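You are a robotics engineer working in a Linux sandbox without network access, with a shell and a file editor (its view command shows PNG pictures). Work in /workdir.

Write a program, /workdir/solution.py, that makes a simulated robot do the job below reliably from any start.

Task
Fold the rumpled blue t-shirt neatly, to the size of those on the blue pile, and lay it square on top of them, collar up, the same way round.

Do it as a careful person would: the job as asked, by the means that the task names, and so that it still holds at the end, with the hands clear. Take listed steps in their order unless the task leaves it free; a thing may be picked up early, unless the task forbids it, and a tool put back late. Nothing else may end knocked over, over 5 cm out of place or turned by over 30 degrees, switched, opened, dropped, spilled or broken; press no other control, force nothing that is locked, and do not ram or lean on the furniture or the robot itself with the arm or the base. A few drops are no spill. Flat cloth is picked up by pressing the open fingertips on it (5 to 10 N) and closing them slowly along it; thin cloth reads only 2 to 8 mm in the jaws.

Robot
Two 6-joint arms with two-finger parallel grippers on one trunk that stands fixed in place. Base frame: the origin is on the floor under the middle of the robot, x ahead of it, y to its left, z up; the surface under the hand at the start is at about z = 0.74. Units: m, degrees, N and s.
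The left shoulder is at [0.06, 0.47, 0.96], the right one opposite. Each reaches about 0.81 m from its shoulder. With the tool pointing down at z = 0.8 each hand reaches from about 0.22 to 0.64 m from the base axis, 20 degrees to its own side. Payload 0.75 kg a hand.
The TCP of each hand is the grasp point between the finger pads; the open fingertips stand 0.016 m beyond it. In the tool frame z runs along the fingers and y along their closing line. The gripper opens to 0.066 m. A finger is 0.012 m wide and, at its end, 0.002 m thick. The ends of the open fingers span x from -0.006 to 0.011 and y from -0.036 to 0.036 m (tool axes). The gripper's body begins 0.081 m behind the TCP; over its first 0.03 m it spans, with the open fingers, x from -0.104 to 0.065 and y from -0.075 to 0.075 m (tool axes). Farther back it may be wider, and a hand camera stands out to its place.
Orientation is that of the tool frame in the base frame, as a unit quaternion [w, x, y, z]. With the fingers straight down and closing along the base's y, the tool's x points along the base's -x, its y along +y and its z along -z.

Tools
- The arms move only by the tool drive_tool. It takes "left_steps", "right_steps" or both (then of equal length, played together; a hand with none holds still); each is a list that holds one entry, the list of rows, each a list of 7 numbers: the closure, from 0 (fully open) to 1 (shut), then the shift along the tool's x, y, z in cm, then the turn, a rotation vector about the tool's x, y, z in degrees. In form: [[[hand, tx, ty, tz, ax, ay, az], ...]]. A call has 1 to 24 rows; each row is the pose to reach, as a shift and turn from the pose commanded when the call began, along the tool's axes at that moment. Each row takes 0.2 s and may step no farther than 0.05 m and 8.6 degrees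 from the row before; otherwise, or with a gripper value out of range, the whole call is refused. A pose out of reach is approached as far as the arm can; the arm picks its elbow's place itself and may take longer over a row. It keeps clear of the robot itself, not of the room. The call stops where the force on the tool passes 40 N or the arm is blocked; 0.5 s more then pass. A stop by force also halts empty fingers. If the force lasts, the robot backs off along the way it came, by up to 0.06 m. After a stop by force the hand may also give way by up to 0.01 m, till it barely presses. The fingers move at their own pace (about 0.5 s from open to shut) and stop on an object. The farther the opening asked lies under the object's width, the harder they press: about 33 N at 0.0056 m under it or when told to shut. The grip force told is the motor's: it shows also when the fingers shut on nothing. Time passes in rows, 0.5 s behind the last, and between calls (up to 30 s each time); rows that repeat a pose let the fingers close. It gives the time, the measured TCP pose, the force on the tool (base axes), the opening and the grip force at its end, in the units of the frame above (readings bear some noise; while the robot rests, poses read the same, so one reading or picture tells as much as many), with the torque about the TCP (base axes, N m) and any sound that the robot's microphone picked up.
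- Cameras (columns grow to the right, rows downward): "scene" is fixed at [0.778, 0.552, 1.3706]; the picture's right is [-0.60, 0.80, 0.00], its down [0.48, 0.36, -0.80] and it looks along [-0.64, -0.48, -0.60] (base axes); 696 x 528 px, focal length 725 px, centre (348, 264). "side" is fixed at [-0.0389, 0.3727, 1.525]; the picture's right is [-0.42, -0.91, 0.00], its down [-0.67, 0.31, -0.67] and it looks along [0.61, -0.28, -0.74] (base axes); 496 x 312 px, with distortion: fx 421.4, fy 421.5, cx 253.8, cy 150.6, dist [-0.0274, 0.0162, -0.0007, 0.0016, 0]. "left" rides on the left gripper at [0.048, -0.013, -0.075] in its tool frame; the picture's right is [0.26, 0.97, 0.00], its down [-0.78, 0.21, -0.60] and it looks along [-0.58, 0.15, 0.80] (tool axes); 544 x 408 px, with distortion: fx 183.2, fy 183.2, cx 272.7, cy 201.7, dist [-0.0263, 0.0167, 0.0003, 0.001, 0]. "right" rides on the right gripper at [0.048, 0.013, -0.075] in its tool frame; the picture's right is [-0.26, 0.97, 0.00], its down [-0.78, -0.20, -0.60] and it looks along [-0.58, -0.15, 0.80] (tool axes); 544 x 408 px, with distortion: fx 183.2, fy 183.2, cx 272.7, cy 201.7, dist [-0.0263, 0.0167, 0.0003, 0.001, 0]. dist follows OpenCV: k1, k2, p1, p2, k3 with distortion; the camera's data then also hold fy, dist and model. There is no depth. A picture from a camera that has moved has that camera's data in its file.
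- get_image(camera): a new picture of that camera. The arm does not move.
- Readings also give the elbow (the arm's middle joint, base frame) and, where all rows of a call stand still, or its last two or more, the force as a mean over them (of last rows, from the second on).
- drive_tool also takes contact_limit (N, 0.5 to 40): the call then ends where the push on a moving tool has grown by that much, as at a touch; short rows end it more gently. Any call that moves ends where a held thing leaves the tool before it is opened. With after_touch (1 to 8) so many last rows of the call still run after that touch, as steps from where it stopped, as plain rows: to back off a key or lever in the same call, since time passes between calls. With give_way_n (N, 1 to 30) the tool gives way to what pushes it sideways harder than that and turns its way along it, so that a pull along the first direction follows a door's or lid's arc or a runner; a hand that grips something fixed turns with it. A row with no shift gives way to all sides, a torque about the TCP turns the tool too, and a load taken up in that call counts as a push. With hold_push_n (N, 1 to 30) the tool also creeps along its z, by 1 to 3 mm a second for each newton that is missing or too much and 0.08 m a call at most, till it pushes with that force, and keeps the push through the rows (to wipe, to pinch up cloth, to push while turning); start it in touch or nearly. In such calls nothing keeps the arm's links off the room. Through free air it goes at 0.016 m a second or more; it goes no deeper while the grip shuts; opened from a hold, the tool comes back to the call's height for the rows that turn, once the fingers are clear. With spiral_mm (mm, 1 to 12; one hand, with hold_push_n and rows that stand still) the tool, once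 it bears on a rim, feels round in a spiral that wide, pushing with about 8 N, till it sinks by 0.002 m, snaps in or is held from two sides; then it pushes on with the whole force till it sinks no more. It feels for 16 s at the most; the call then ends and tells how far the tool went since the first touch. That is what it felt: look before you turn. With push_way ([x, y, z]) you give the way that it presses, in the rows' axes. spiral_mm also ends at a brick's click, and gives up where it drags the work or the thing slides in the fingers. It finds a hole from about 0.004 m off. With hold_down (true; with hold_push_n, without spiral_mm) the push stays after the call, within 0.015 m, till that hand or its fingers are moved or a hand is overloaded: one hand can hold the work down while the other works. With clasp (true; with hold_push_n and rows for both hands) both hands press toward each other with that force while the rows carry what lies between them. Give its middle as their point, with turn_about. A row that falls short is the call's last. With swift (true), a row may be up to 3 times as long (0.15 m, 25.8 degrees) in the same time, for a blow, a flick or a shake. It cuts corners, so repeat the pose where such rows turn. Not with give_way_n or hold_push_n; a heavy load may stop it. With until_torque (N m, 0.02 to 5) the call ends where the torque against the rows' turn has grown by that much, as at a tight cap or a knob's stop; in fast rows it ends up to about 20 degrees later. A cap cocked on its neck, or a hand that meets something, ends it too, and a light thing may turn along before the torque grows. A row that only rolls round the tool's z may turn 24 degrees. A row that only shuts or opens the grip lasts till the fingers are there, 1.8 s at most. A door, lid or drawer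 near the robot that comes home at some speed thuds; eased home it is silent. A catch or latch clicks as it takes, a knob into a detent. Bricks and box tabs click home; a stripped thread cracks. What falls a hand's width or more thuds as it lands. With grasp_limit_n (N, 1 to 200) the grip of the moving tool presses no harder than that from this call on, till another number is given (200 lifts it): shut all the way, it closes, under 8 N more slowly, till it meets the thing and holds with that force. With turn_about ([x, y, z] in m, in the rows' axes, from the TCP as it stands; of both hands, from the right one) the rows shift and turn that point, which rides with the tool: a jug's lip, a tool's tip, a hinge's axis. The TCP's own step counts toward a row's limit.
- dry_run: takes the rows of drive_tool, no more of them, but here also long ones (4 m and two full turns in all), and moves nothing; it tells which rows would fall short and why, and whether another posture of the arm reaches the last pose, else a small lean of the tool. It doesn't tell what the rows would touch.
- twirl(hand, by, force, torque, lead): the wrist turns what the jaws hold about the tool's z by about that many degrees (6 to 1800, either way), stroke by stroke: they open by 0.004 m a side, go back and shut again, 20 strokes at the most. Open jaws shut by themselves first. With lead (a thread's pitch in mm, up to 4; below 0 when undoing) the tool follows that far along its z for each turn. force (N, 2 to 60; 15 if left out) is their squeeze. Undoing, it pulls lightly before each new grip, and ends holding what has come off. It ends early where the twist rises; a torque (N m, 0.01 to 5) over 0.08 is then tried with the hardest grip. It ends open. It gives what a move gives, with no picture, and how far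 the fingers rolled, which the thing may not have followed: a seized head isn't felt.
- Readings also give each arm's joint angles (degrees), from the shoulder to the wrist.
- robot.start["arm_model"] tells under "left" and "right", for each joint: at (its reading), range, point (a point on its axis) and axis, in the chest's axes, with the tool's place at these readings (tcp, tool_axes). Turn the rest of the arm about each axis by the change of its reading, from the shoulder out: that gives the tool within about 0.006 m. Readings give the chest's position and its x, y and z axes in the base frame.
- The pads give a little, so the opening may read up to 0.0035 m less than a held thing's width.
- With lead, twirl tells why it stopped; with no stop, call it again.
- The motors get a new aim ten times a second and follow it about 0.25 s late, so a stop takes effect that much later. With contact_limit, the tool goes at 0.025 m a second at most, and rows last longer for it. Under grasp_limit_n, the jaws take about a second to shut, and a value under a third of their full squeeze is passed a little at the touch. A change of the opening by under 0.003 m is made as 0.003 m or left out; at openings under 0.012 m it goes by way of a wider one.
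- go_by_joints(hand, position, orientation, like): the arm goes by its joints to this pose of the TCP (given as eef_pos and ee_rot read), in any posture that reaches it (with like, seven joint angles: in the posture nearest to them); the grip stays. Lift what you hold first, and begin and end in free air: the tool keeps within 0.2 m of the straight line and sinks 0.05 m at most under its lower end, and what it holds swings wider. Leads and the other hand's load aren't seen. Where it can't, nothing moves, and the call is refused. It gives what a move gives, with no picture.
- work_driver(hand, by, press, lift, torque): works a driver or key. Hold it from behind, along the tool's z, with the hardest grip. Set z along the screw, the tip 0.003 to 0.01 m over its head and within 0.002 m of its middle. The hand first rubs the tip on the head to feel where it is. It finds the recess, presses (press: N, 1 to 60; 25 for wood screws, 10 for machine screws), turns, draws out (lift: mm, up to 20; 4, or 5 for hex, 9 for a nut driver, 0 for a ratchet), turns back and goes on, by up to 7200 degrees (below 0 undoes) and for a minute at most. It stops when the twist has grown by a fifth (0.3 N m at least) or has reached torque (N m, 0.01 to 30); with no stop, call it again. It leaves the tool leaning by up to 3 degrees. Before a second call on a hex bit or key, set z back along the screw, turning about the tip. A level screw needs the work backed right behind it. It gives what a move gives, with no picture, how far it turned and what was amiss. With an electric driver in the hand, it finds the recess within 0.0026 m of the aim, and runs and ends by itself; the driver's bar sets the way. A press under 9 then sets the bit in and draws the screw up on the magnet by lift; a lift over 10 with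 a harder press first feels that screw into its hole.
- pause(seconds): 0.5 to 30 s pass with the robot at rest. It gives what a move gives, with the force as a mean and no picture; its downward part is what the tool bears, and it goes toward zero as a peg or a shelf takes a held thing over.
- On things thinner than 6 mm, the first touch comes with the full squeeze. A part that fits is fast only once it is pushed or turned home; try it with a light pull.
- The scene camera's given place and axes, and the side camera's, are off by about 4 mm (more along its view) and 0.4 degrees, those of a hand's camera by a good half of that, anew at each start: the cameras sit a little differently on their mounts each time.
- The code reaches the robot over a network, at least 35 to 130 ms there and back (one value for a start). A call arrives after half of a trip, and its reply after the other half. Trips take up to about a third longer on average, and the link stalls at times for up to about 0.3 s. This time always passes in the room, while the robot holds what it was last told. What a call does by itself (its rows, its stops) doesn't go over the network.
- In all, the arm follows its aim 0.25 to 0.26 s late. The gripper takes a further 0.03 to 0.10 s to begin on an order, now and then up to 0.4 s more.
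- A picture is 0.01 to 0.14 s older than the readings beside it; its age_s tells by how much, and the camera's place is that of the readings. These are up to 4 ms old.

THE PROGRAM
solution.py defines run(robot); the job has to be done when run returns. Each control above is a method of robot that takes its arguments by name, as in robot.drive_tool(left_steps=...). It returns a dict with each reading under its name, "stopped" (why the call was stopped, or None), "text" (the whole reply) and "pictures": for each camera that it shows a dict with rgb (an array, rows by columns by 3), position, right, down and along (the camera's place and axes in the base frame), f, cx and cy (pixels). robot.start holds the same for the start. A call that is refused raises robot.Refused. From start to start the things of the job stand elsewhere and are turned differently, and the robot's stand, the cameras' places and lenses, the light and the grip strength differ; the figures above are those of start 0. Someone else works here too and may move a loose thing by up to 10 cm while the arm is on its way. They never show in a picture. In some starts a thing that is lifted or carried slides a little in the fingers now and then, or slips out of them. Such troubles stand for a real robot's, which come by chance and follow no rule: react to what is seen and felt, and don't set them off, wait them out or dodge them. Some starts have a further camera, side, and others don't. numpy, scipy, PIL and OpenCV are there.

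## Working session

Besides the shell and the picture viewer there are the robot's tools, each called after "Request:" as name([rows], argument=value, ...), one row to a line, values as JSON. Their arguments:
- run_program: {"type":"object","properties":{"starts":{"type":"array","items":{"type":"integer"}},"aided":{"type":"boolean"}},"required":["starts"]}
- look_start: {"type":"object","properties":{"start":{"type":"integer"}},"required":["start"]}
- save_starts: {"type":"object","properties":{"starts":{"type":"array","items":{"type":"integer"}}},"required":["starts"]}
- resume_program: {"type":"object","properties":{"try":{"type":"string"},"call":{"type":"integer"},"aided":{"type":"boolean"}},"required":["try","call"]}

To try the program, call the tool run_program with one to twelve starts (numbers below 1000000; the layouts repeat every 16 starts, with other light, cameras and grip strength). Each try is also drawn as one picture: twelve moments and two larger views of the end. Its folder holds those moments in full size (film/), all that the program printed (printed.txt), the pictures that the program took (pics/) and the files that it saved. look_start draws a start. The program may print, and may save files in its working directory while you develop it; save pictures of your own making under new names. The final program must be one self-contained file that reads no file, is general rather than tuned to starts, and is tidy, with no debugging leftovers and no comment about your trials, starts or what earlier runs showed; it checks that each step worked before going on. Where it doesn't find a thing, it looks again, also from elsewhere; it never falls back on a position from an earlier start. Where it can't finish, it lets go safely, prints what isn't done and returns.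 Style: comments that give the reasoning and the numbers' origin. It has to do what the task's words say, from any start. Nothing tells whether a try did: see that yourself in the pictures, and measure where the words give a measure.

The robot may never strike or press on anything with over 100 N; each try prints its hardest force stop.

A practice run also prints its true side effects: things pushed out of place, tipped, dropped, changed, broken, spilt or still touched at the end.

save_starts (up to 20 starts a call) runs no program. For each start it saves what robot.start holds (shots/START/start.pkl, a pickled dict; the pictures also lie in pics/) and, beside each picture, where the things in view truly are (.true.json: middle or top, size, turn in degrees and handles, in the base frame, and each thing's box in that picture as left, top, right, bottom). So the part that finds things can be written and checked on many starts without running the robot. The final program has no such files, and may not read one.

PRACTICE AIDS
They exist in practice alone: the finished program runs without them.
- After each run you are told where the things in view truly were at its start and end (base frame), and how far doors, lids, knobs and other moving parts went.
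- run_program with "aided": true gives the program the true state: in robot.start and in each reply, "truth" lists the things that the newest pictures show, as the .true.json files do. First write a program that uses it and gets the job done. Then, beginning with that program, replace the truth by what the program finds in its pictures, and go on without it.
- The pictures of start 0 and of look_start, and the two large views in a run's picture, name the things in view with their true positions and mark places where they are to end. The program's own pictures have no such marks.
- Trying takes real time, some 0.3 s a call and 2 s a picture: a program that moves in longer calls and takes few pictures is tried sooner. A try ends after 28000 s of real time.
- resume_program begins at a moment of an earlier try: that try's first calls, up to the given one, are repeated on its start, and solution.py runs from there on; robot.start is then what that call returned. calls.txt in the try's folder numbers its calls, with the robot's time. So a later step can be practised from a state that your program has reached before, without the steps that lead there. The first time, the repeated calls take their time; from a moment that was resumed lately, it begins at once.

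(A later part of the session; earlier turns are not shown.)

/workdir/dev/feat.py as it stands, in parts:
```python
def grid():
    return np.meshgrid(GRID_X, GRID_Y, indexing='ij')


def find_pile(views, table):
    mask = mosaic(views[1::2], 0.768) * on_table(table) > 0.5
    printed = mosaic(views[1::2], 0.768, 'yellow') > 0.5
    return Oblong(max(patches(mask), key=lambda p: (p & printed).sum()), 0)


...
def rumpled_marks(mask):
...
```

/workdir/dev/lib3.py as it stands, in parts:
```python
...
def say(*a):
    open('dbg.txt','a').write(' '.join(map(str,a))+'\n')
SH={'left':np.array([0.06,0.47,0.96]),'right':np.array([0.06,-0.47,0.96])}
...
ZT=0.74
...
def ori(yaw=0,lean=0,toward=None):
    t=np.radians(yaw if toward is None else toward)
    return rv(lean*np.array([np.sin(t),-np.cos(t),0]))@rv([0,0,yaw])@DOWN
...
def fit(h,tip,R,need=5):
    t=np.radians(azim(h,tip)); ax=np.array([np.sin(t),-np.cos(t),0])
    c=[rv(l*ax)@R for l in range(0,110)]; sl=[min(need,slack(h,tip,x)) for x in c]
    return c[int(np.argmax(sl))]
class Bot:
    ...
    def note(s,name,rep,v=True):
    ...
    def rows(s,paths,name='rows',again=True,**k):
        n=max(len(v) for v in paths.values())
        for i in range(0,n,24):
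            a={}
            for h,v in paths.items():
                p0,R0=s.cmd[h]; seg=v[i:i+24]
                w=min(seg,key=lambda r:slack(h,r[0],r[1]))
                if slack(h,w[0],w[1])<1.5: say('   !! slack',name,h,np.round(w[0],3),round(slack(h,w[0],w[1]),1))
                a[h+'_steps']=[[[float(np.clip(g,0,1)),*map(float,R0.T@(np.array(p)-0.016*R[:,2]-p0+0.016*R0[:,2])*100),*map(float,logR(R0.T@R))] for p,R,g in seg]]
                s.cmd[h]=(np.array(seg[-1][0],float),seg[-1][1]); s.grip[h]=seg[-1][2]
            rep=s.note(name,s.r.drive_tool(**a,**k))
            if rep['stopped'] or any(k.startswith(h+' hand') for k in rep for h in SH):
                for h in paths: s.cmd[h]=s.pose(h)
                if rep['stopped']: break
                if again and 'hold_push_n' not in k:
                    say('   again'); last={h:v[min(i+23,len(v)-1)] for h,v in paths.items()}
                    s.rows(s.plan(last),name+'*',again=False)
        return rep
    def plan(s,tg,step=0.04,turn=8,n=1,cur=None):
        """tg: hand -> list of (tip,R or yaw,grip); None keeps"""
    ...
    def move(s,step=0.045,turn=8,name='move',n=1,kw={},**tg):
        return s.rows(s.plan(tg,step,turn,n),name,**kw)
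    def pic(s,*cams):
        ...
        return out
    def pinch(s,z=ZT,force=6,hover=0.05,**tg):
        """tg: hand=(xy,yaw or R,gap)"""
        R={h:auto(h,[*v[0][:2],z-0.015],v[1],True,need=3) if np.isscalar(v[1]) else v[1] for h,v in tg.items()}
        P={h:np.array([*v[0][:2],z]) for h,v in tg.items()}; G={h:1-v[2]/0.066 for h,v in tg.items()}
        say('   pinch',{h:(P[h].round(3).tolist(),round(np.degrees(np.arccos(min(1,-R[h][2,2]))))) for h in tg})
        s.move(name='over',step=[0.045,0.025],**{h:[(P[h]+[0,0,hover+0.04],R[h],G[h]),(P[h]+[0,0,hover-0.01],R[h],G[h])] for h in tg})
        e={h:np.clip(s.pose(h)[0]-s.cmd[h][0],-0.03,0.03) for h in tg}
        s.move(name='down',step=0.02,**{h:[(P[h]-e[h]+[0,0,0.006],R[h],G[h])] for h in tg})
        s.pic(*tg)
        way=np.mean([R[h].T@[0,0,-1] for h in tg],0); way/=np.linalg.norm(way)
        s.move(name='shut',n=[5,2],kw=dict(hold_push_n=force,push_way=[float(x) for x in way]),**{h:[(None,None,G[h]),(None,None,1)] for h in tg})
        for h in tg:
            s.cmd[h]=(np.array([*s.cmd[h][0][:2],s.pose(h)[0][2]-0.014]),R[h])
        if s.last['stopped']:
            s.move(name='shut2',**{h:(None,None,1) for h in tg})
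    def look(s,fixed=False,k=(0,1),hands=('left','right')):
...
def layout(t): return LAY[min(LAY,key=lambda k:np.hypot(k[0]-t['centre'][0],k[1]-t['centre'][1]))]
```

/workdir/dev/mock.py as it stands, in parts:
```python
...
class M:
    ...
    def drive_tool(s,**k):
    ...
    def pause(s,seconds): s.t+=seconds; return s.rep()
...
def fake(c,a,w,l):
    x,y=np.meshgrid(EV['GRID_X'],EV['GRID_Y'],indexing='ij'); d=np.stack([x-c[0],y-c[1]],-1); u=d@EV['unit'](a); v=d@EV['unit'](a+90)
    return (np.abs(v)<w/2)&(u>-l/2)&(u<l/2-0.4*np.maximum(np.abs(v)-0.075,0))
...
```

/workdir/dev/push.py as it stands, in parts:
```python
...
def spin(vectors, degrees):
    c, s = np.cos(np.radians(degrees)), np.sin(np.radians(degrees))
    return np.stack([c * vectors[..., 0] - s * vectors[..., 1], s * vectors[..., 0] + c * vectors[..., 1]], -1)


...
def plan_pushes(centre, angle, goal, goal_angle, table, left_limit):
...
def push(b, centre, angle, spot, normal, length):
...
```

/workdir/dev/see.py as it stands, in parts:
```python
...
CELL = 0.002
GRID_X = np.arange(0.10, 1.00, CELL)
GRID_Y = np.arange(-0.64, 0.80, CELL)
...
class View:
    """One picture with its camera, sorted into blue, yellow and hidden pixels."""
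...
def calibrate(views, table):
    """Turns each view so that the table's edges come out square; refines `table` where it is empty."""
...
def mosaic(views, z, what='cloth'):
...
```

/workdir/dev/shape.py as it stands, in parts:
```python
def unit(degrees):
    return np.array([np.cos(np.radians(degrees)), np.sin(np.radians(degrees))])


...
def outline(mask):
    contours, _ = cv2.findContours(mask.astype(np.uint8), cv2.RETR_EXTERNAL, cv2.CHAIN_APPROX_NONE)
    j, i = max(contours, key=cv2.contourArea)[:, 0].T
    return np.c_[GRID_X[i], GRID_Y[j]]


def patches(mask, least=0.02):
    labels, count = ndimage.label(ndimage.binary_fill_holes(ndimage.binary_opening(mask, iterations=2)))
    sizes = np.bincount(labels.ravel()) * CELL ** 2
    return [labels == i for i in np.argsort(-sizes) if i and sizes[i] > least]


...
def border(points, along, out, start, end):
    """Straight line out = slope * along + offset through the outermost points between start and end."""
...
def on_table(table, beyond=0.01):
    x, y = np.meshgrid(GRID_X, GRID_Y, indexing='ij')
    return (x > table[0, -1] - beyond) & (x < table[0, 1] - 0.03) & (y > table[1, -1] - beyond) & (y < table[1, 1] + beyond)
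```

View /workdir/dev/v.png

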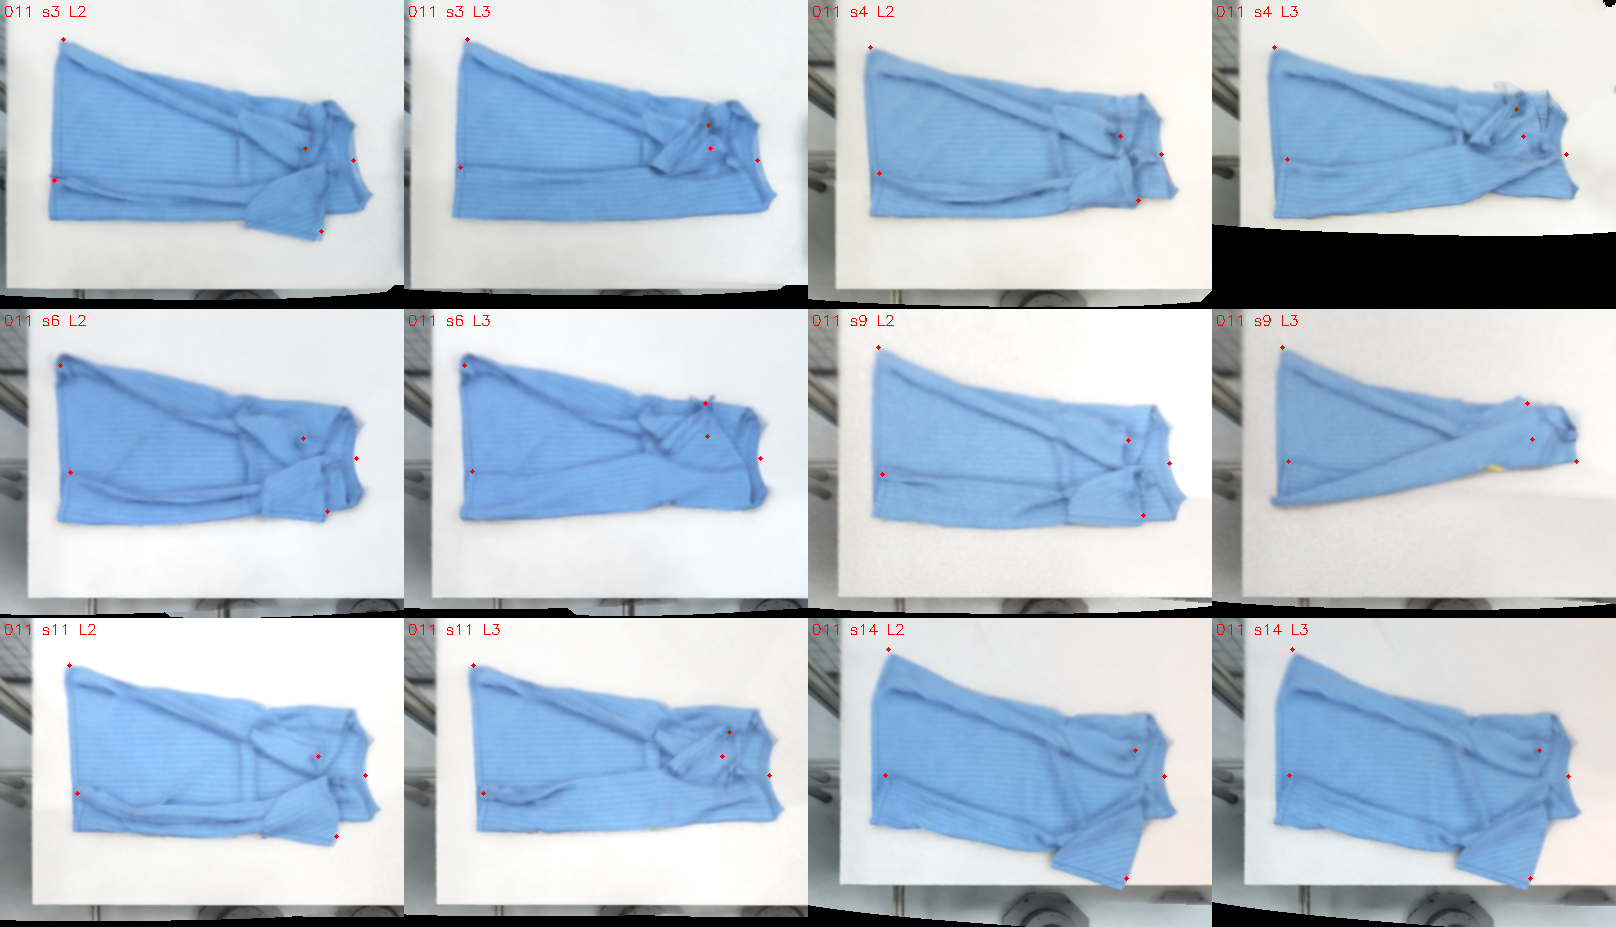

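```bash
cd /workdir && python - <<'EOF'
s=open('dev/lib3.py').read()
s=s.replace("def pinch(s,z=ZT,force=6,hover=0.05,**tg):","def pinch(s,z=ZT,force=6,hover=0.05,slow=2,**tg):")
s=s.replace("s.move(name='shut',n=[5,2],","s.move(name='shut',n=[5+int(force>8)*4,slow],")
# after a stop, keep the planned path consistent with the new base pose
s=s.replace("""            rep=s.note(name,s.r.drive_tool(**a,**k))
""","""            rep=s.note(name,s.r.drive_tool(**a,**k))
""")
s=s.replace("""                    s.rows(s.plan(last),name+'*',again=False)
""","""                    s.rows(s.plan(last),name+'*',again=False)
                if any(np.linalg.norm(s.cmd[h][0]-v[min(i+23,len(v)-1)][0])>1e-6 for h,v in paths.items()): break
""")
open('dev/lib3.py','w').write(s)
EOF
cat > dev/push2.py <<'EOF'


class Pile:
    def __init__(self, centre, angle, shape):
        self.centre, self.angle, self.shape = np.array(centre), angle, shape
        self.up, self.left = unit(angle), unit(angle + 90)

    def at(self, up, left):
        return self.centre + up * self.up + left * self.left


def first_pile(found):
    return Pile(found.centre, found.angle, spin(found.points[::4] - found.centre, -found.angle))


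def match_pile(mask, guess):
    edge = mask ^ ndimage.binary_erosion(mask)
    apart = np.minimum(ndimage.distance_transform_edt(~edge) * CELL, 0.012)
    centre, angle = guess.centre, guess.angle
    for reach, swing, n in ((0.1, 20, 29), (0.008, 2, 9)):
        steps = np.linspace(-1, 1, n)
        shifts = np.stack(np.meshgrid(steps, steps), -1).reshape(-1, 1, 2) * reach
        best = []
        for a in angle + swing * steps:
            index = (centre + shifts + spin(guess.shape, a) - [GRID_X[0], GRID_Y[0]]) / CELL
            cost = ndimage.map_coordinates(apart, np.moveaxis(index, -1, 0), order=1, cval=0.012).mean(1)
            best.append((cost.min(), a, centre + shifts[np.argmin(cost), 0]))
        cost, angle, centre = min(best, key=lambda t: t[0])
    say('   match', round(cost * 1000, 1))
    return Pile(centre, angle, guess.shape)


def see_pile(b, table, guess, z=0.768):
    views = b.look(hands=('right',))
    if 'MOCK' in globals():
        return guess
    calibrate(views, table)
    return match_pile(ndimage.binary_fill_holes(ndimage.binary_opening(mosaic(views, z) * on_table(table, 0.04) > 0.5, iterations=2)), guess)


def move_pile(b, table, pile, goal, goal_angle, left_limit, tolerance, z=0.768):
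    for _ in range(6):
        miss = np.linalg.norm(pile.centre - goal), abs(pile.angle - goal_angle)
        say('pile at', pile.centre, round(pile.angle, 1), 'goal', goal, goal_angle)
        pushes = plan_pushes(pile.centre, pile.angle, goal, goal_angle, table, left_limit)
        if (miss[0] < tolerance[0] and miss[1] < tolerance[1]) or not pushes:
            break
        guess = push(b, pile.centre, pile.angle, *pushes[0])
        say('pushed', pushes[0], 'expect', guess)
        pile = see_pile(b, table, Pile(*guess, pile.shape), z)
    return pile
EOF
cat > dev/e10.py <<'EOF'


def release(b, away):
    b.move(name='release', n=1, **{h: [(None, None, 0.6), (b.cmd[h][0] + [*away[h], 0.09], None, 0.6)] for h in away})


def survey(b, table):
    views = b.look()
    if 'MOCK' not in globals():
        calibrate(views, table)
    return views


def shirt_mask(views, table, pile, z):
    x, y = grid()
    own = spin(np.stack([x, y], -1) - pile.centre, -pile.angle)
    clear = (np.abs(own) > [0.19, 0.152]).any(-1)
    return patches((mosaic(views, z) * on_table(table) > 0.5) & clear)[0]


def spread_out(b, table, marks, P):
    yaw, hem, lobe, cuff = marks
    x0 = table[0, -1]
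    spot = hem - 0.002 * unit(yaw) - 0.006 * unit(yaw + 90)
    b.pinch(left=(spot, yaw, 0.05), right=(lobe + P['along'] * (cuff - lobe), yaw - 10, 0.05))
    pl, pr = b.pose('left')[0], b.pose('right')[0]
    yr = 0.0
    b.move(left=[(pl + [0, 0, 0.1], yaw), ([0.38, yr + 0.53, 1.05], 0), ([0.33, yr + 0.53, 1.34], 0), ([x0 - 0.03, yr + 0.58, 1.34], 0)],
           right=[(pr + [0, 0, 0.1], yaw - 10), ([0.38, yr, 1.07], 0), ([0.33, yr, 1.37], 0), ([x0 - 0.03, yr, 1.37], 0)])
    yl = yr + 0.575
    xm = 0.06 + np.sqrt(0.78 ** 2 - (yr + 0.47) ** 2)
    neck = x0 + 0.31
    zr = 0.917 + (neck - xm + 0.247) / 0.79
    hem = min(neck + 0.23, 0.775)
    say('neck', neck, 'xm', xm, 'zr', zr)
    b.move(left=[([x0 - 0.03, yl, 1.09], 0), ([x0 + 0.18, yl, 0.93], 0), ([hem - 0.07, yl, 0.85], 0)],
           right=[([x0 - 0.03, yr, 1.12], 0), ([x0 + 0.2, yr, max(0.97, zr - 0.02)], 0), ([xm - 0.015, yr, zr], 0)])
    b.move(step=0.03, left=([hem, yl - 0.01, 0.775], 0), right=([xm - 0.005, yr, 0.95], 0))
    release(b, {'left': [-0.01, 0.02]})


def near_shoulder(b, table, pile, P):
    views = []
    for tip, R in (([0.40, 0.33, 1.13], ori(-15)), ([0.36, 0.16, 1.08], ori(-30, 5))):
        b.move(name='look', left=[([*b.cmd['left'][0][:2], max(0.9, b.cmd['left'][0][2])], None, 1), (tip, R, 1)])
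        views.append(View(b.pic('left')[0], b.last['left_eef_pos']))
    b.pic('scene')
    if 'MOCK' in globals():
        return np.array([table[0, -1] + 0.07, -0.01]), 0
    calibrate(views, table)
    rim = outline(shirt_mask(views, table, pile, 0.744))
    rim = rim[rim[:, 0] < table[0, -1] + 0.22]
    end = rim[:, 1].max()
    side = border(rim, unit(90), unit(180), end - 0.36, end - 0.05)
    yaw = np.degrees(np.arctan(side[0]))
    origin = np.array([-side[1], 0])
    own = spin(rim - origin, -yaw)
    for depth in np.arange(0.25 - P['uL'], 0.12, 0.005):
        spot = origin + spin(np.array([depth, own[np.abs(own[:, 0] - depth) < 0.004, 1].min() + 0.01]), yaw)
        if spot[0] > max(0.27, table[0, -1] + 0.018):
            break
    say('shoulder', spot, yaw, 'u', 0.25 - depth)
    P['uL'] = 0.25 - depth
    return spot, yaw


def fold_in_half(b, table, spot, yaw, P):
    x0 = table[0, -1]
    b.pinch(left=(spot, yaw + 15, 0.045))
    half = (P['uL'] + 0.245) / 2
    yc = 0.165 - 0.6 * (x0 - 0.24)
    fold = x0 + (0.035 if x0 < 0.26 else 0.015)
    hang, upper = 0.60, 0.295
    hem = fold + hang - upper - 0.035
    H = hang + 0.04
    b.move(left=[([*spot, 0.82], yaw), ([0.28, 0.10, 1.10], -30), ([0.36, yc + half - 0.08, 1.33], -65), ([0.50, yc + half, ZT + H], -90)],
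           right=[(None, None), ([0.60, -0.03, 1.15], -30), ([0.54, yc - half, 1.33], -65), ([0.50, yc - half, ZT + H], -90)])
    wide = {'left': yc + half, 'right': yc - half}
    if P['stretch']:
        before = b.pose('left')[0]
        b.pic('scene')
        b.move(name='stretch', n=16, kw=dict(hold_push_n=P['stretch'], push_way=[float(x) for x in b.cmd['left'][1].T @ [0, 1, 0]]), left=(None, None))
        gone = b.pose('left')[0][1] - before[1]
        say('stretched', gone, 'span', np.linalg.norm(b.pose('left')[0] - b.pose('right')[0]))
        b.cmd['left'] = (b.cmd['left'][0] + [0, gone, 0], b.cmd['left'][1])
        b.pic('scene')
        wide = {'left': yc + half + gone / 2 - 0.006, 'right': yc - half - gone / 2 + 0.006}

    def run(poses, **k):
        b.move(**{h: [([x, wide[h], ZT + z], -90) for x, z in poses] for h in SH}, **k)
    run([(hem - 0.01, H)], step=0.015)
    b.r.pause(seconds=1.0)
    b.pic('scene')
    run([(hem - 0.045, hang - 0.03), (fold - 0.035, upper + 0.02)], step=0.03)
    b.pic('scene', 'left', 'right')
    run([(fold - 0.035, upper - 0.005), (fold + 0.1, upper - 0.08), (fold + upper - 0.06, 0.09), (fold + upper, 0.025)], step=0.03)
    say('half: fold', fold, 'hem', hem, 'upper', upper, 'yc', yc)
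    b.pic('scene')
    release(b, {h: [0.02, 0] for h in SH})
    b.move(**{h: ([0.45, wide[h], 1.0], -30) for h in SH})


class Pack:
    def __init__(self, mask):
        self.rim = rim = outline(mask)
        near = rim[rim[:, 0] < rim[:, 0].min() + 0.09]
        line = border(near, unit(90), unit(180), near[:, 1].min() + 0.04, near[:, 1].max() - 0.04)
        self.yaw = np.degrees(np.arctan(line[0]))
        self.origin = np.array([-line[1], 0])
        self.own = own = spin(rim - self.origin, -self.yaw)
        band = own[np.abs(own[:, 0] - 0.04) < 0.015, 1]
        self.right, self.left = band.min(), band.max()
        self.length = own[np.abs(own[:, 1] - (self.left + self.right) / 2) < 0.12, 0].max()

    def at(self, up, left):
        return self.origin + spin(np.array([up, left]), self.yaw)


def corners(b):
    return np.array(sorted(b.truth['own_corners'][:2], key=lambda c: c[1]))


def hem_spot(b, K, left, inside):
    c = spin(corners(b)[:, :2] - K.origin, -K.yaw)
    return K.at(np.clip(np.interp(left, c[:, 1], c[:, 0]), 0.22, 0.36) - inside, left)


def trial(b, h, spot, yaw, T):
    force, gap, slow, inside = T
    i = int(h == 'left')
    before = corners(b)[i]
    b.pinch(force=force, slow=slow, **{h: (spot, yaw, gap)})
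    b.pic(h)
    moved = np.linalg.norm(corners(b)[i] - before)
    say('TRIAL', h, T, 'moved', round(moved, 3), 'w', b.last[h + '_gripper_width'], 'z', round(b.pose(h)[0][2] - ZT, 4), 'F', b.last[h + '_contact_force'][2])
    return moved


def undo(b, h, gap):
    b.move(name='undo', n=[4, 2], **{h: [(None, None, 1 - gap / 0.066), (b.cmd[h][0] + [0, 0, 0.07], None, 1 - gap / 0.066)]})
    b.pic(h)


def lay_on_pile(b, table, pile, K, P):
    for T in P['left_trials']:
        trial(b, 'left', hem_spot(b, K, K.left - 0.113, T[3]), K.yaw, T)
        undo(b, 'left', T[1])
    b.move(left=([0.38, 0.25, 1.0], ori(0), 0))
    line = K.right + 0.113
    for k, T in enumerate(P['right_trials']):
        spot = hem_spot(b, K, line, T[3])
        if trial(b, 'right', spot, K.yaw + 28, T) > 0.009 or k == len(P['right_trials']) - 1:
            break
        undo(b, 'right', T[1])
    foot = K.at(P['foot'], line)
    b.pinch(left=(foot, K.yaw - P['foot_yaw'], 0.045))
    held = {'left': foot, 'right': spot}
    span = np.linalg.norm(foot - spot) + 0.004
    ups = {'left': -0.172, 'right': -0.172 + span}
    yaws = {'left': -P['foot_yaw'], 'right': 0}
    top = 0.78

    def pose(h, w, z):
        tip = [*pile.at(ups[h], w), top + z]
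        return tip, fit(h, tip, ori(pile.angle + yaws[h]))

    def air(h, x, y, z, psi):
        tip = [*(np.array([x, y]) + (0.5 if h == 'right' else -0.5) * span * unit(psi)), z]
        return tip, fit(h, tip, ori(psi + yaws[h]))
    mid = (foot + spot) / 2
    b.move(step=0.03, **{h: [([*held[h], 0.79], None), air(h, *mid, 0.9, K.yaw)] for h in SH})
    b.pic('scene', 'left', 'right')
    b.move(step=0.03, **{h: [air(h, mid[0], mid[1] + 0.02, 1.1, K.yaw - 10), air(h, 0.42, -0.03, 1.29, -30)] for h in SH})
    b.pic('scene', 'side')
    w = lambda z: 0.137 - (z - 0.255) + P['lead']
    b.move(step=0.025, turn=5, **{h: [pose(h, w(0.5), 0.51)] for h in SH})
    b.r.pause(seconds=1.0)
    b.pic('scene', 'side', 'left', 'right')
    b.move(step=0.025, **{h: [pose(h, w(0.48), 0.465), pose(h, 0.165, 0.227 + P['lead'] - 0.015)] for h in SH})
    b.pic('scene', 'side', 'left', 'right')
    way = [[(0.11, 0.19), (0.02, 0.09), (-0.07, 0.05)], [(0.10, 0.21), (0.0, 0.125), (-0.08, 0.06)]][P['path']]
    b.move(step=0.025, **{h: [pose(h, *p) for p in way + [(P['end'], 0.02)]] for h in SH})
    b.pic('left', 'right', 'side')
    away = -pile.left
    b.move(name='release', n=[2, 2, 1], **{h: [(None, None, 0.55), (b.cmd[h][0] + [*(0.015 * away), 0.01], None, 0.55), (b.cmd[h][0] + [*(0.015 * away), 0.12], None, 0.55)] for h in SH})
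    b.move(left=([0.38, 0.05, 1.02], ori(-40, 10, -40), 1), right=([0.42, -0.3, 1.02], ori(-30), 1))


def run(robot):
    b = Bot(robot)
    L = layout(b.truth)
    n = [0, 2, 3, 4, 5, 6, 7, 8, 9, 11, 14, 15].index(L)
    TR = [(6, 0.05, 2, 0.02), (12, 0.05, 8, 0.02), (22, 0.05, 8, 0.02), (3, 0.05, 8, 0.02), (6, 0.066, 8, 0.04), (12, 0.035, 8, 0.008), (6, 0.05, 8, 0.008)]
    P = dict(along=(0.32, 0.32, 0.22)[n % 3], uL=(0.25, 0.22)[n // 2 % 2], stretch=(0, 2)[n % 2], lead=(0.03, 0.045)[n // 3 % 2], path=n // 6, end=-0.125,
             foot=(0.012, 0.028, 0.008)[n % 3], foot_yaw=(0, 0, 90)[n % 3], psi=-68,
             left_trials=[TR[(n + k) % 7] for k in (0, 2, 4)], right_trials=[TR[(n + k) % 7] for k in (1, 3, 5)])
    say('layout', L, P)
    table = {}
    mock = 'MOCK' in globals()
    if mock:
        table, looks = MOCK(L)
        see = lambda: (b.look(), looks[0])[1]
    else:
        see = lambda: survey(b, table)
    views = see()
    home = pile = first_pile(find_pile(views, table))
    say('table', table, 'pile', pile.centre, pile.angle)
    spread_out(b, table, rumpled_marks(shirt_mask(views, table, pile, 0.748)), P)
    fold_in_half(b, table, *near_shoulder(b, table, pile, P), P)
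    views = see()
    x0 = table[0, -1]
    K = Pack(fake((x0 + 0.21 - 0.4 * (x0 - 0.24), 0.165 - 0.6 * (x0 - 0.24)), 0, 0.5, 0.355) if mock else shirt_mask(views, table, pile, 0.746))
    say('pack', K.yaw, K.at(0, K.right), K.at(0, K.left), K.length)
    if not 0.28 < K.length < 0.45 or K.left - K.right < 0.35:
        return
    pile = move_pile(b, table, pile, np.array([0.46 + 0.4 * (x0 - 0.24), -0.305]), P['psi'], -0.085, (0.02, 7))
    if abs(pile.angle - P['psi']) > 20:
        return
    lay_on_pile(b, table, pile, K, P)
    see()
    b.pic('side', 'scene')
EOF
cat > dev/build.sh <<'EOF'
cd /workdir/dev; cat lib3.py see.py shape.py feat.py push.py push2.py $1 > ../solution.py
EOF
sh dev/build.sh e10.py && python dev/mock.py 0 2 3 4 14
```

```text
0 t 182.4
2 t 175.0
3 t 184.8
4 t 175.0
14 t 173.2
```

```bash
cd /workdir; ls; ls dev; ls runs | tail -20; wc -l solution.py; cat dev/build.sh
```

```text
dev
pics
runs
shots
solution.py
start0
build.sh
e1.py
e10.py
e2.py
e3.py
e4.py
e5.py
e6.py
e7.py
e8.py
e9.py
ev.py
ev2.py
ev3.py
feat.py
fin.py
geo.py
grip0.py
lib0.py
lib1.py
lib2.py
lib3.py
m0.png
m1.png
m2.png
m3.png
mock.py
mont.py
mos.py
multi.py
pile.py
push.py
push2.py
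pz.py
sc.py
see.py
seq.py
shape.py
sheet.py
t1.py
tab.py
tv.py
v.png
v2.png
zoom.py
009_start3
009_start4
009_start5
009_start6
009_start7
009_start8
009_start9
010_start4
011_start0
011_start11
011_start14
011_start15
011_start2
011_start3
011_start4
011_start5
011_start6
011_start7
011_start8
011_start9
801 solution.py
cd /workdir/dev; cat lib3.py see.py shape.py feat.py push.py push2.py $1 > ../solution.py
```

```bash
cd /workdir; cat dev/e10.py
```

```text
def release(b, away):
    b.move(name='release', n=1, **{h: [(None, None, 0.6), (b.cmd[h][0] + [*away[h], 0.09], None, 0.6)] for h in away})


def survey(b, table):
    views = b.look()
    if 'MOCK' not in globals():
        calibrate(views, table)
    return views


def shirt_mask(views, table, pile, z):
    x, y = grid()
    own = spin(np.stack([x, y], -1) - pile.centre, -pile.angle)
    clear = (np.abs(own) > [0.19, 0.152]).any(-1)
    return patches((mosaic(views, z) * on_table(table) > 0.5) & clear)[0]


def spread_out(b, table, marks, P):
    yaw, hem, lobe, cuff = marks
    x0 = table[0, -1]
    spot = hem - 0.002 * unit(yaw) - 0.006 * unit(yaw + 90)
    b.pinch(left=(spot, yaw, 0.05), right=(lobe + P['along'] * (cuff - lobe), yaw - 10, 0.05))
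    pl, pr = b.pose('left')[0], b.pose('right')[0]
    yr = 0.0
    b.move(left=[(pl + [0, 0, 0.1], yaw), ([0.38, yr + 0.53, 1.05], 0), ([0.33, yr + 0.53, 1.34], 0), ([x0 - 0.03, yr + 0.58, 1.34], 0)],
           right=[(pr + [0, 0, 0.1], yaw - 10), ([0.38, yr, 1.07], 0), ([0.33, yr, 1.37], 0), ([x0 - 0.03, yr, 1.37], 0)])
    yl = yr + 0.575
    xm = 0.06 + np.sqrt(0.78 ** 2 - (yr + 0.47) ** 2)
    neck = x0 + 0.31
    zr = 0.917 + (neck - xm + 0.247) / 0.79
    hem = min(neck + 0.23, 0.775)
    say('neck', neck, 'xm', xm, 'zr', zr)
    b.move(left=[([x0 - 0.03, yl, 1.09], 0), ([x0 + 0.18, yl, 0.93], 0), ([hem - 0.07, yl, 0.85], 0)],
           right=[([x0 - 0.03, yr, 1.12], 0), ([x0 + 0.2, yr, max(0.97, zr - 0.02)], 0), ([xm - 0.015, yr, zr], 0)])
    b.move(step=0.03, left=([hem, yl - 0.01, 0.775], 0), right=([xm - 0.005, yr, 0.95], 0))
    release(b, {'left': [-0.01, 0.02]})


def near_shoulder(b, table, pile, P):
    views = []
    for tip, R in (([0.40, 0.33, 1.13], ori(-15)), ([0.36, 0.16, 1.08], ori(-30, 5))):
        b.move(name='look', left=[([*b.cmd['left'][0][:2], max(0.9, b.cmd['left'][0][2])], None, 1), (tip, R, 1)])
        views.append(View(b.pic('left')[0], b.last['left_eef_pos']))
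    b.pic('scene')
    if 'MOCK' in globals():
        return np.array([table[0, -1] + 0.07, -0.01]), 0
    calibrate(views, table)
    rim = outline(shirt_mask(views, table, pile, 0.744))
    rim = rim[rim[:, 0] < table[0, -1] + 0.22]
    end = rim[:, 1].max()
    side = border(rim, unit(90), unit(180), end - 0.36, end - 0.05)
    yaw = np.degrees(np.arctan(side[0]))
    origin = np.array([-side[1], 0])
    own = spin(rim - origin, -yaw)
    for depth in np.arange(0.25 - P['uL'], 0.12, 0.005):
        spot = origin + spin(np.array([depth, own[np.abs(own[:, 0] - depth) < 0.004, 1].min() + 0.01]), yaw)
        if spot[0] > max(0.27, table[0, -1] + 0.018):
            break
    say('shoulder', spot, yaw, 'u', 0.25 - depth)
    P['uL'] = 0.25 - depth
    return spot, yaw


def fold_in_half(b, table, spot, yaw, P):
    x0 = table[0, -1]
    b.pinch(left=(spot, yaw + 15, 0.045))
    half = (P['uL'] + 0.245) / 2
    yc = 0.165 - 0.6 * (x0 - 0.24)
    fold = x0 + (0.035 if x0 < 0.26 else 0.015)
    hang, upper = 0.60, 0.295
    hem = fold + hang - upper - 0.035
    H = hang + 0.04
    b.move(left=[([*spot, 0.82], yaw), ([0.28, 0.10, 1.10], -30), ([0.36, yc + half - 0.08, 1.33], -65), ([0.50, yc + half, ZT + H], -90)],
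           right=[(None, None), ([0.60, -0.03, 1.15], -30), ([0.54, yc - half, 1.33], -65), ([0.50, yc - half, ZT + H], -90)])
    wide = {'left': yc + half, 'right': yc - half}
    if P['stretch']:
        before = b.pose('left')[0]
        b.pic('scene')
        b.move(name='stretch', n=16, kw=dict(hold_push_n=P['stretch'], push_way=[float(x) for x in b.cmd['left'][1].T @ [0, 1, 0]]), left=(None, None))
        gone = b.pose('left')[0][1] - before[1]
        say('stretched', gone, 'span', np.linalg.norm(b.pose('left')[0] - b.pose('right')[0]))
        b.cmd['left'] = (b.cmd['left'][0] + [0, gone, 0], b.cmd['left'][1])
        b.pic('scene')
        wide = {'left': yc + half + gone / 2 - 0.006, 'right': yc - half - gone / 2 + 0.006}

    def run(poses, **k):
        b.move(**{h: [([x, wide[h], ZT + z], -90) for x, z in poses] for h in SH}, **k)
    run([(hem - 0.01, H)], step=0.015)
    b.r.pause(seconds=1.0)
    b.pic('scene')
    run([(hem - 0.045, hang - 0.03), (fold - 0.035, upper + 0.02)], step=0.03)
    b.pic('scene', 'left', 'right')
    run([(fold - 0.035, upper - 0.005), (fold + 0.1, upper - 0.08), (fold + upper - 0.06, 0.09), (fold + upper, 0.025)], step=0.03)
    say('half: fold', fold, 'hem', hem, 'upper', upper, 'yc', yc)
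    b.pic('scene')
    release(b, {h: [0.02, 0] for h in SH})
    b.move(**{h: ([0.45, wide[h], 1.0], -30) for h in SH})


class Pack:
    def __init__(self, mask):
        self.rim = rim = outline(mask)
        near = rim[rim[:, 0] < rim[:, 0].min() + 0.09]
        line = border(near, unit(90), unit(180), near[:, 1].min() + 0.04, near[:, 1].max() - 0.04)
        self.yaw = np.degrees(np.arctan(line[0]))
        self.origin = np.array([-line[1], 0])
        self.own = own = spin(rim - self.origin, -self.yaw)
        band = own[np.abs(own[:, 0] - 0.04) < 0.015, 1]
        self.right, self.left = band.min(), band.max()
        self.length = own[np.abs(own[:, 1] - (self.left + self.right) / 2) < 0.12, 0].max()

    def at(self, up, left):
        return self.origin + spin(np.array([up, left]), self.yaw)


def corners(b):
    return np.array(sorted(b.truth['own_corners'][:2], key=lambda c: c[1]))


def hem_spot(b, K, left, inside):
    c = spin(corners(b)[:, :2] - K.origin, -K.yaw)
    return K.at(np.clip(np.interp(left, c[:, 1], c[:, 0]), 0.22, 0.36) - inside, left)


def trial(b, h, spot, yaw, T):
    force, gap, slow, inside = T
    i = int(h == 'left')
    before = corners(b)[i]
    b.pinch(force=force, slow=slow, **{h: (spot, yaw, gap)})
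    b.pic(h)
    moved = np.linalg.norm(corners(b)[i] - before)
    say('TRIAL', h, T, 'moved', round(moved, 3), 'w', b.last[h + '_gripper_width'], 'z', round(b.pose(h)[0][2] - ZT, 4), 'F', b.last[h + '_contact_force'][2])
    return moved


def undo(b, h, gap):
    b.move(name='undo', n=[4, 2], **{h: [(None, None, 1 - gap / 0.066), (b.cmd[h][0] + [0, 0, 0.07], None, 1 - gap / 0.066)]})
    b.pic(h)


def lay_on_pile(b, table, pile, K, P):
    for T in P['left_trials']:
        trial(b, 'left', hem_spot(b, K, K.left - 0.113, T[3]), K.yaw, T)
        undo(b, 'left', T[1])
    b.move(left=([0.38, 0.25, 1.0], ori(0), 0))
    line = K.right + 0.113
    for k, T in enumerate(P['right_trials']):
        spot = hem_spot(b, K, line, T[3])
        if trial(b, 'right', spot, K.yaw + 28, T) > 0.009 or k == len(P['right_trials']) - 1:
            break
        undo(b, 'right', T[1])
    foot = K.at(P['foot'], line)
    b.pinch(left=(foot, K.yaw - P['foot_yaw'], 0.045))
    held = {'left': foot, 'right': spot}
    span = np.linalg.norm(foot - spot) + 0.004
    ups = {'left': -0.172, 'right': -0.172 + span}
    yaws = {'left': -P['foot_yaw'], 'right': 0}
    top = 0.78

    def pose(h, w, z):
        tip = [*pile.at(ups[h], w), top + z]
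        return tip, fit(h, tip, ori(pile.angle + yaws[h]))

    def air(h, x, y, z, psi):
        tip = [*(np.array([x, y]) + (0.5 if h == 'right' else -0.5) * span * unit(psi)), z]
        return tip, fit(h, tip, ori(psi + yaws[h]))
    mid = (foot + spot) / 2
    b.move(step=0.03, **{h: [([*held[h], 0.79], None), air(h, *mid, 0.9, K.yaw)] for h in SH})
    b.pic('scene', 'left', 'right')
    b.move(step=0.03, **{h: [air(h, mid[0], mid[1] + 0.02, 1.1, K.yaw - 10), air(h, 0.42, -0.03, 1.29, -30)] for h in SH})
    b.pic('scene', 'side')
    w = lambda z: 0.137 - (z - 0.255) + P['lead']
    b.move(step=0.025, turn=5, **{h: [pose(h, w(0.5), 0.51)] for h in SH})
    b.r.pause(seconds=1.0)
    b.pic('scene', 'side', 'left', 'right')
    b.move(step=0.025, **{h: [pose(h, w(0.48), 0.465), pose(h, 0.165, 0.227 + P['lead'] - 0.015)] for h in SH})
    b.pic('scene', 'side', 'left', 'right')
    way = [[(0.11, 0.19), (0.02, 0.09), (-0.07, 0.05)], [(0.10, 0.21), (0.0, 0.125), (-0.08, 0.06)]][P['path']]
    b.move(step=0.025, **{h: [pose(h, *p) for p in way + [(P['end'], 0.02)]] for h in SH})
    b.pic('left', 'right', 'side')
    away = -pile.left
    b.move(name='release', n=[2, 2, 1], **{h: [(None, None, 0.55), (b.cmd[h][0] + [*(0.015 * away), 0.01], None, 0.55), (b.cmd[h][0] + [*(0.015 * away), 0.12], None, 0.55)] for h in SH})
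    b.move(left=([0.38, 0.05, 1.02], ori(-40, 10, -40), 1), right=([0.42, -0.3, 1.02], ori(-30), 1))


def run(robot):
    b = Bot(robot)
    L = layout(b.truth)
    n = [0, 2, 3, 4, 5, 6, 7, 8, 9, 11, 14, 15].index(L)
    TR = [(6, 0.05, 2, 0.02), (12, 0.05, 8, 0.02), (22, 0.05, 8, 0.02), (3, 0.05, 8, 0.02), (6, 0.066, 8, 0.04), (12, 0.035, 8, 0.008), (6, 0.05, 8, 0.008)]
    P = dict(along=(0.32, 0.32, 0.22)[n % 3], uL=(0.25, 0.22)[n // 2 % 2], stretch=(0, 2)[n % 2], lead=(0.03, 0.045)[n // 3 % 2], path=n // 6, end=-0.125,
             foot=(0.012, 0.028, 0.008)[n % 3], foot_yaw=(0, 0, 90)[n % 3], psi=-68,
             left_trials=[TR[(n + k) % 7] for k in (0, 2, 4)], right_trials=[TR[(n + k) % 7] for k in (1, 3, 5)])
    say('layout', L, P)
    table = {}
    mock = 'MOCK' in globals()
    if mock:
        table, looks = MOCK(L)
        see = lambda: (b.look(), looks[0])[1]
    else:
        see = lambda: survey(b, table)
    views = see()
    home = pile = first_pile(find_pile(views, table))
    say('table', table, 'pile', pile.centre, pile.angle)
    spread_out(b, table, rumpled_marks(shirt_mask(views, table, pile, 0.748)), P)
    fold_in_half(b, table, *near_shoulder(b, table, pile, P), P)
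    views = see()
    x0 = table[0, -1]
    K = Pack(fake((x0 + 0.21 - 0.4 * (x0 - 0.24), 0.165 - 0.6 * (x0 - 0.24)), 0, 0.5, 0.355) if mock else shirt_mask(views, table, pile, 0.746))
    say('pack', K.yaw, K.at(0, K.right), K.at(0, K.left), K.length)
    if not 0.28 < K.length < 0.45 or K.left - K.right < 0.35:
        return
    pile = move_pile(b, table, pile, np.array([0.46 + 0.4 * (x0 - 0.24), -0.305]), P['psi'], -0.085, (0.02, 7))
    if abs(pile.angle - P['psi']) > 20:
        return
    lay_on_pile(b, table, pile, K, P)
    see()
    b.pic('side', 'scene')
```

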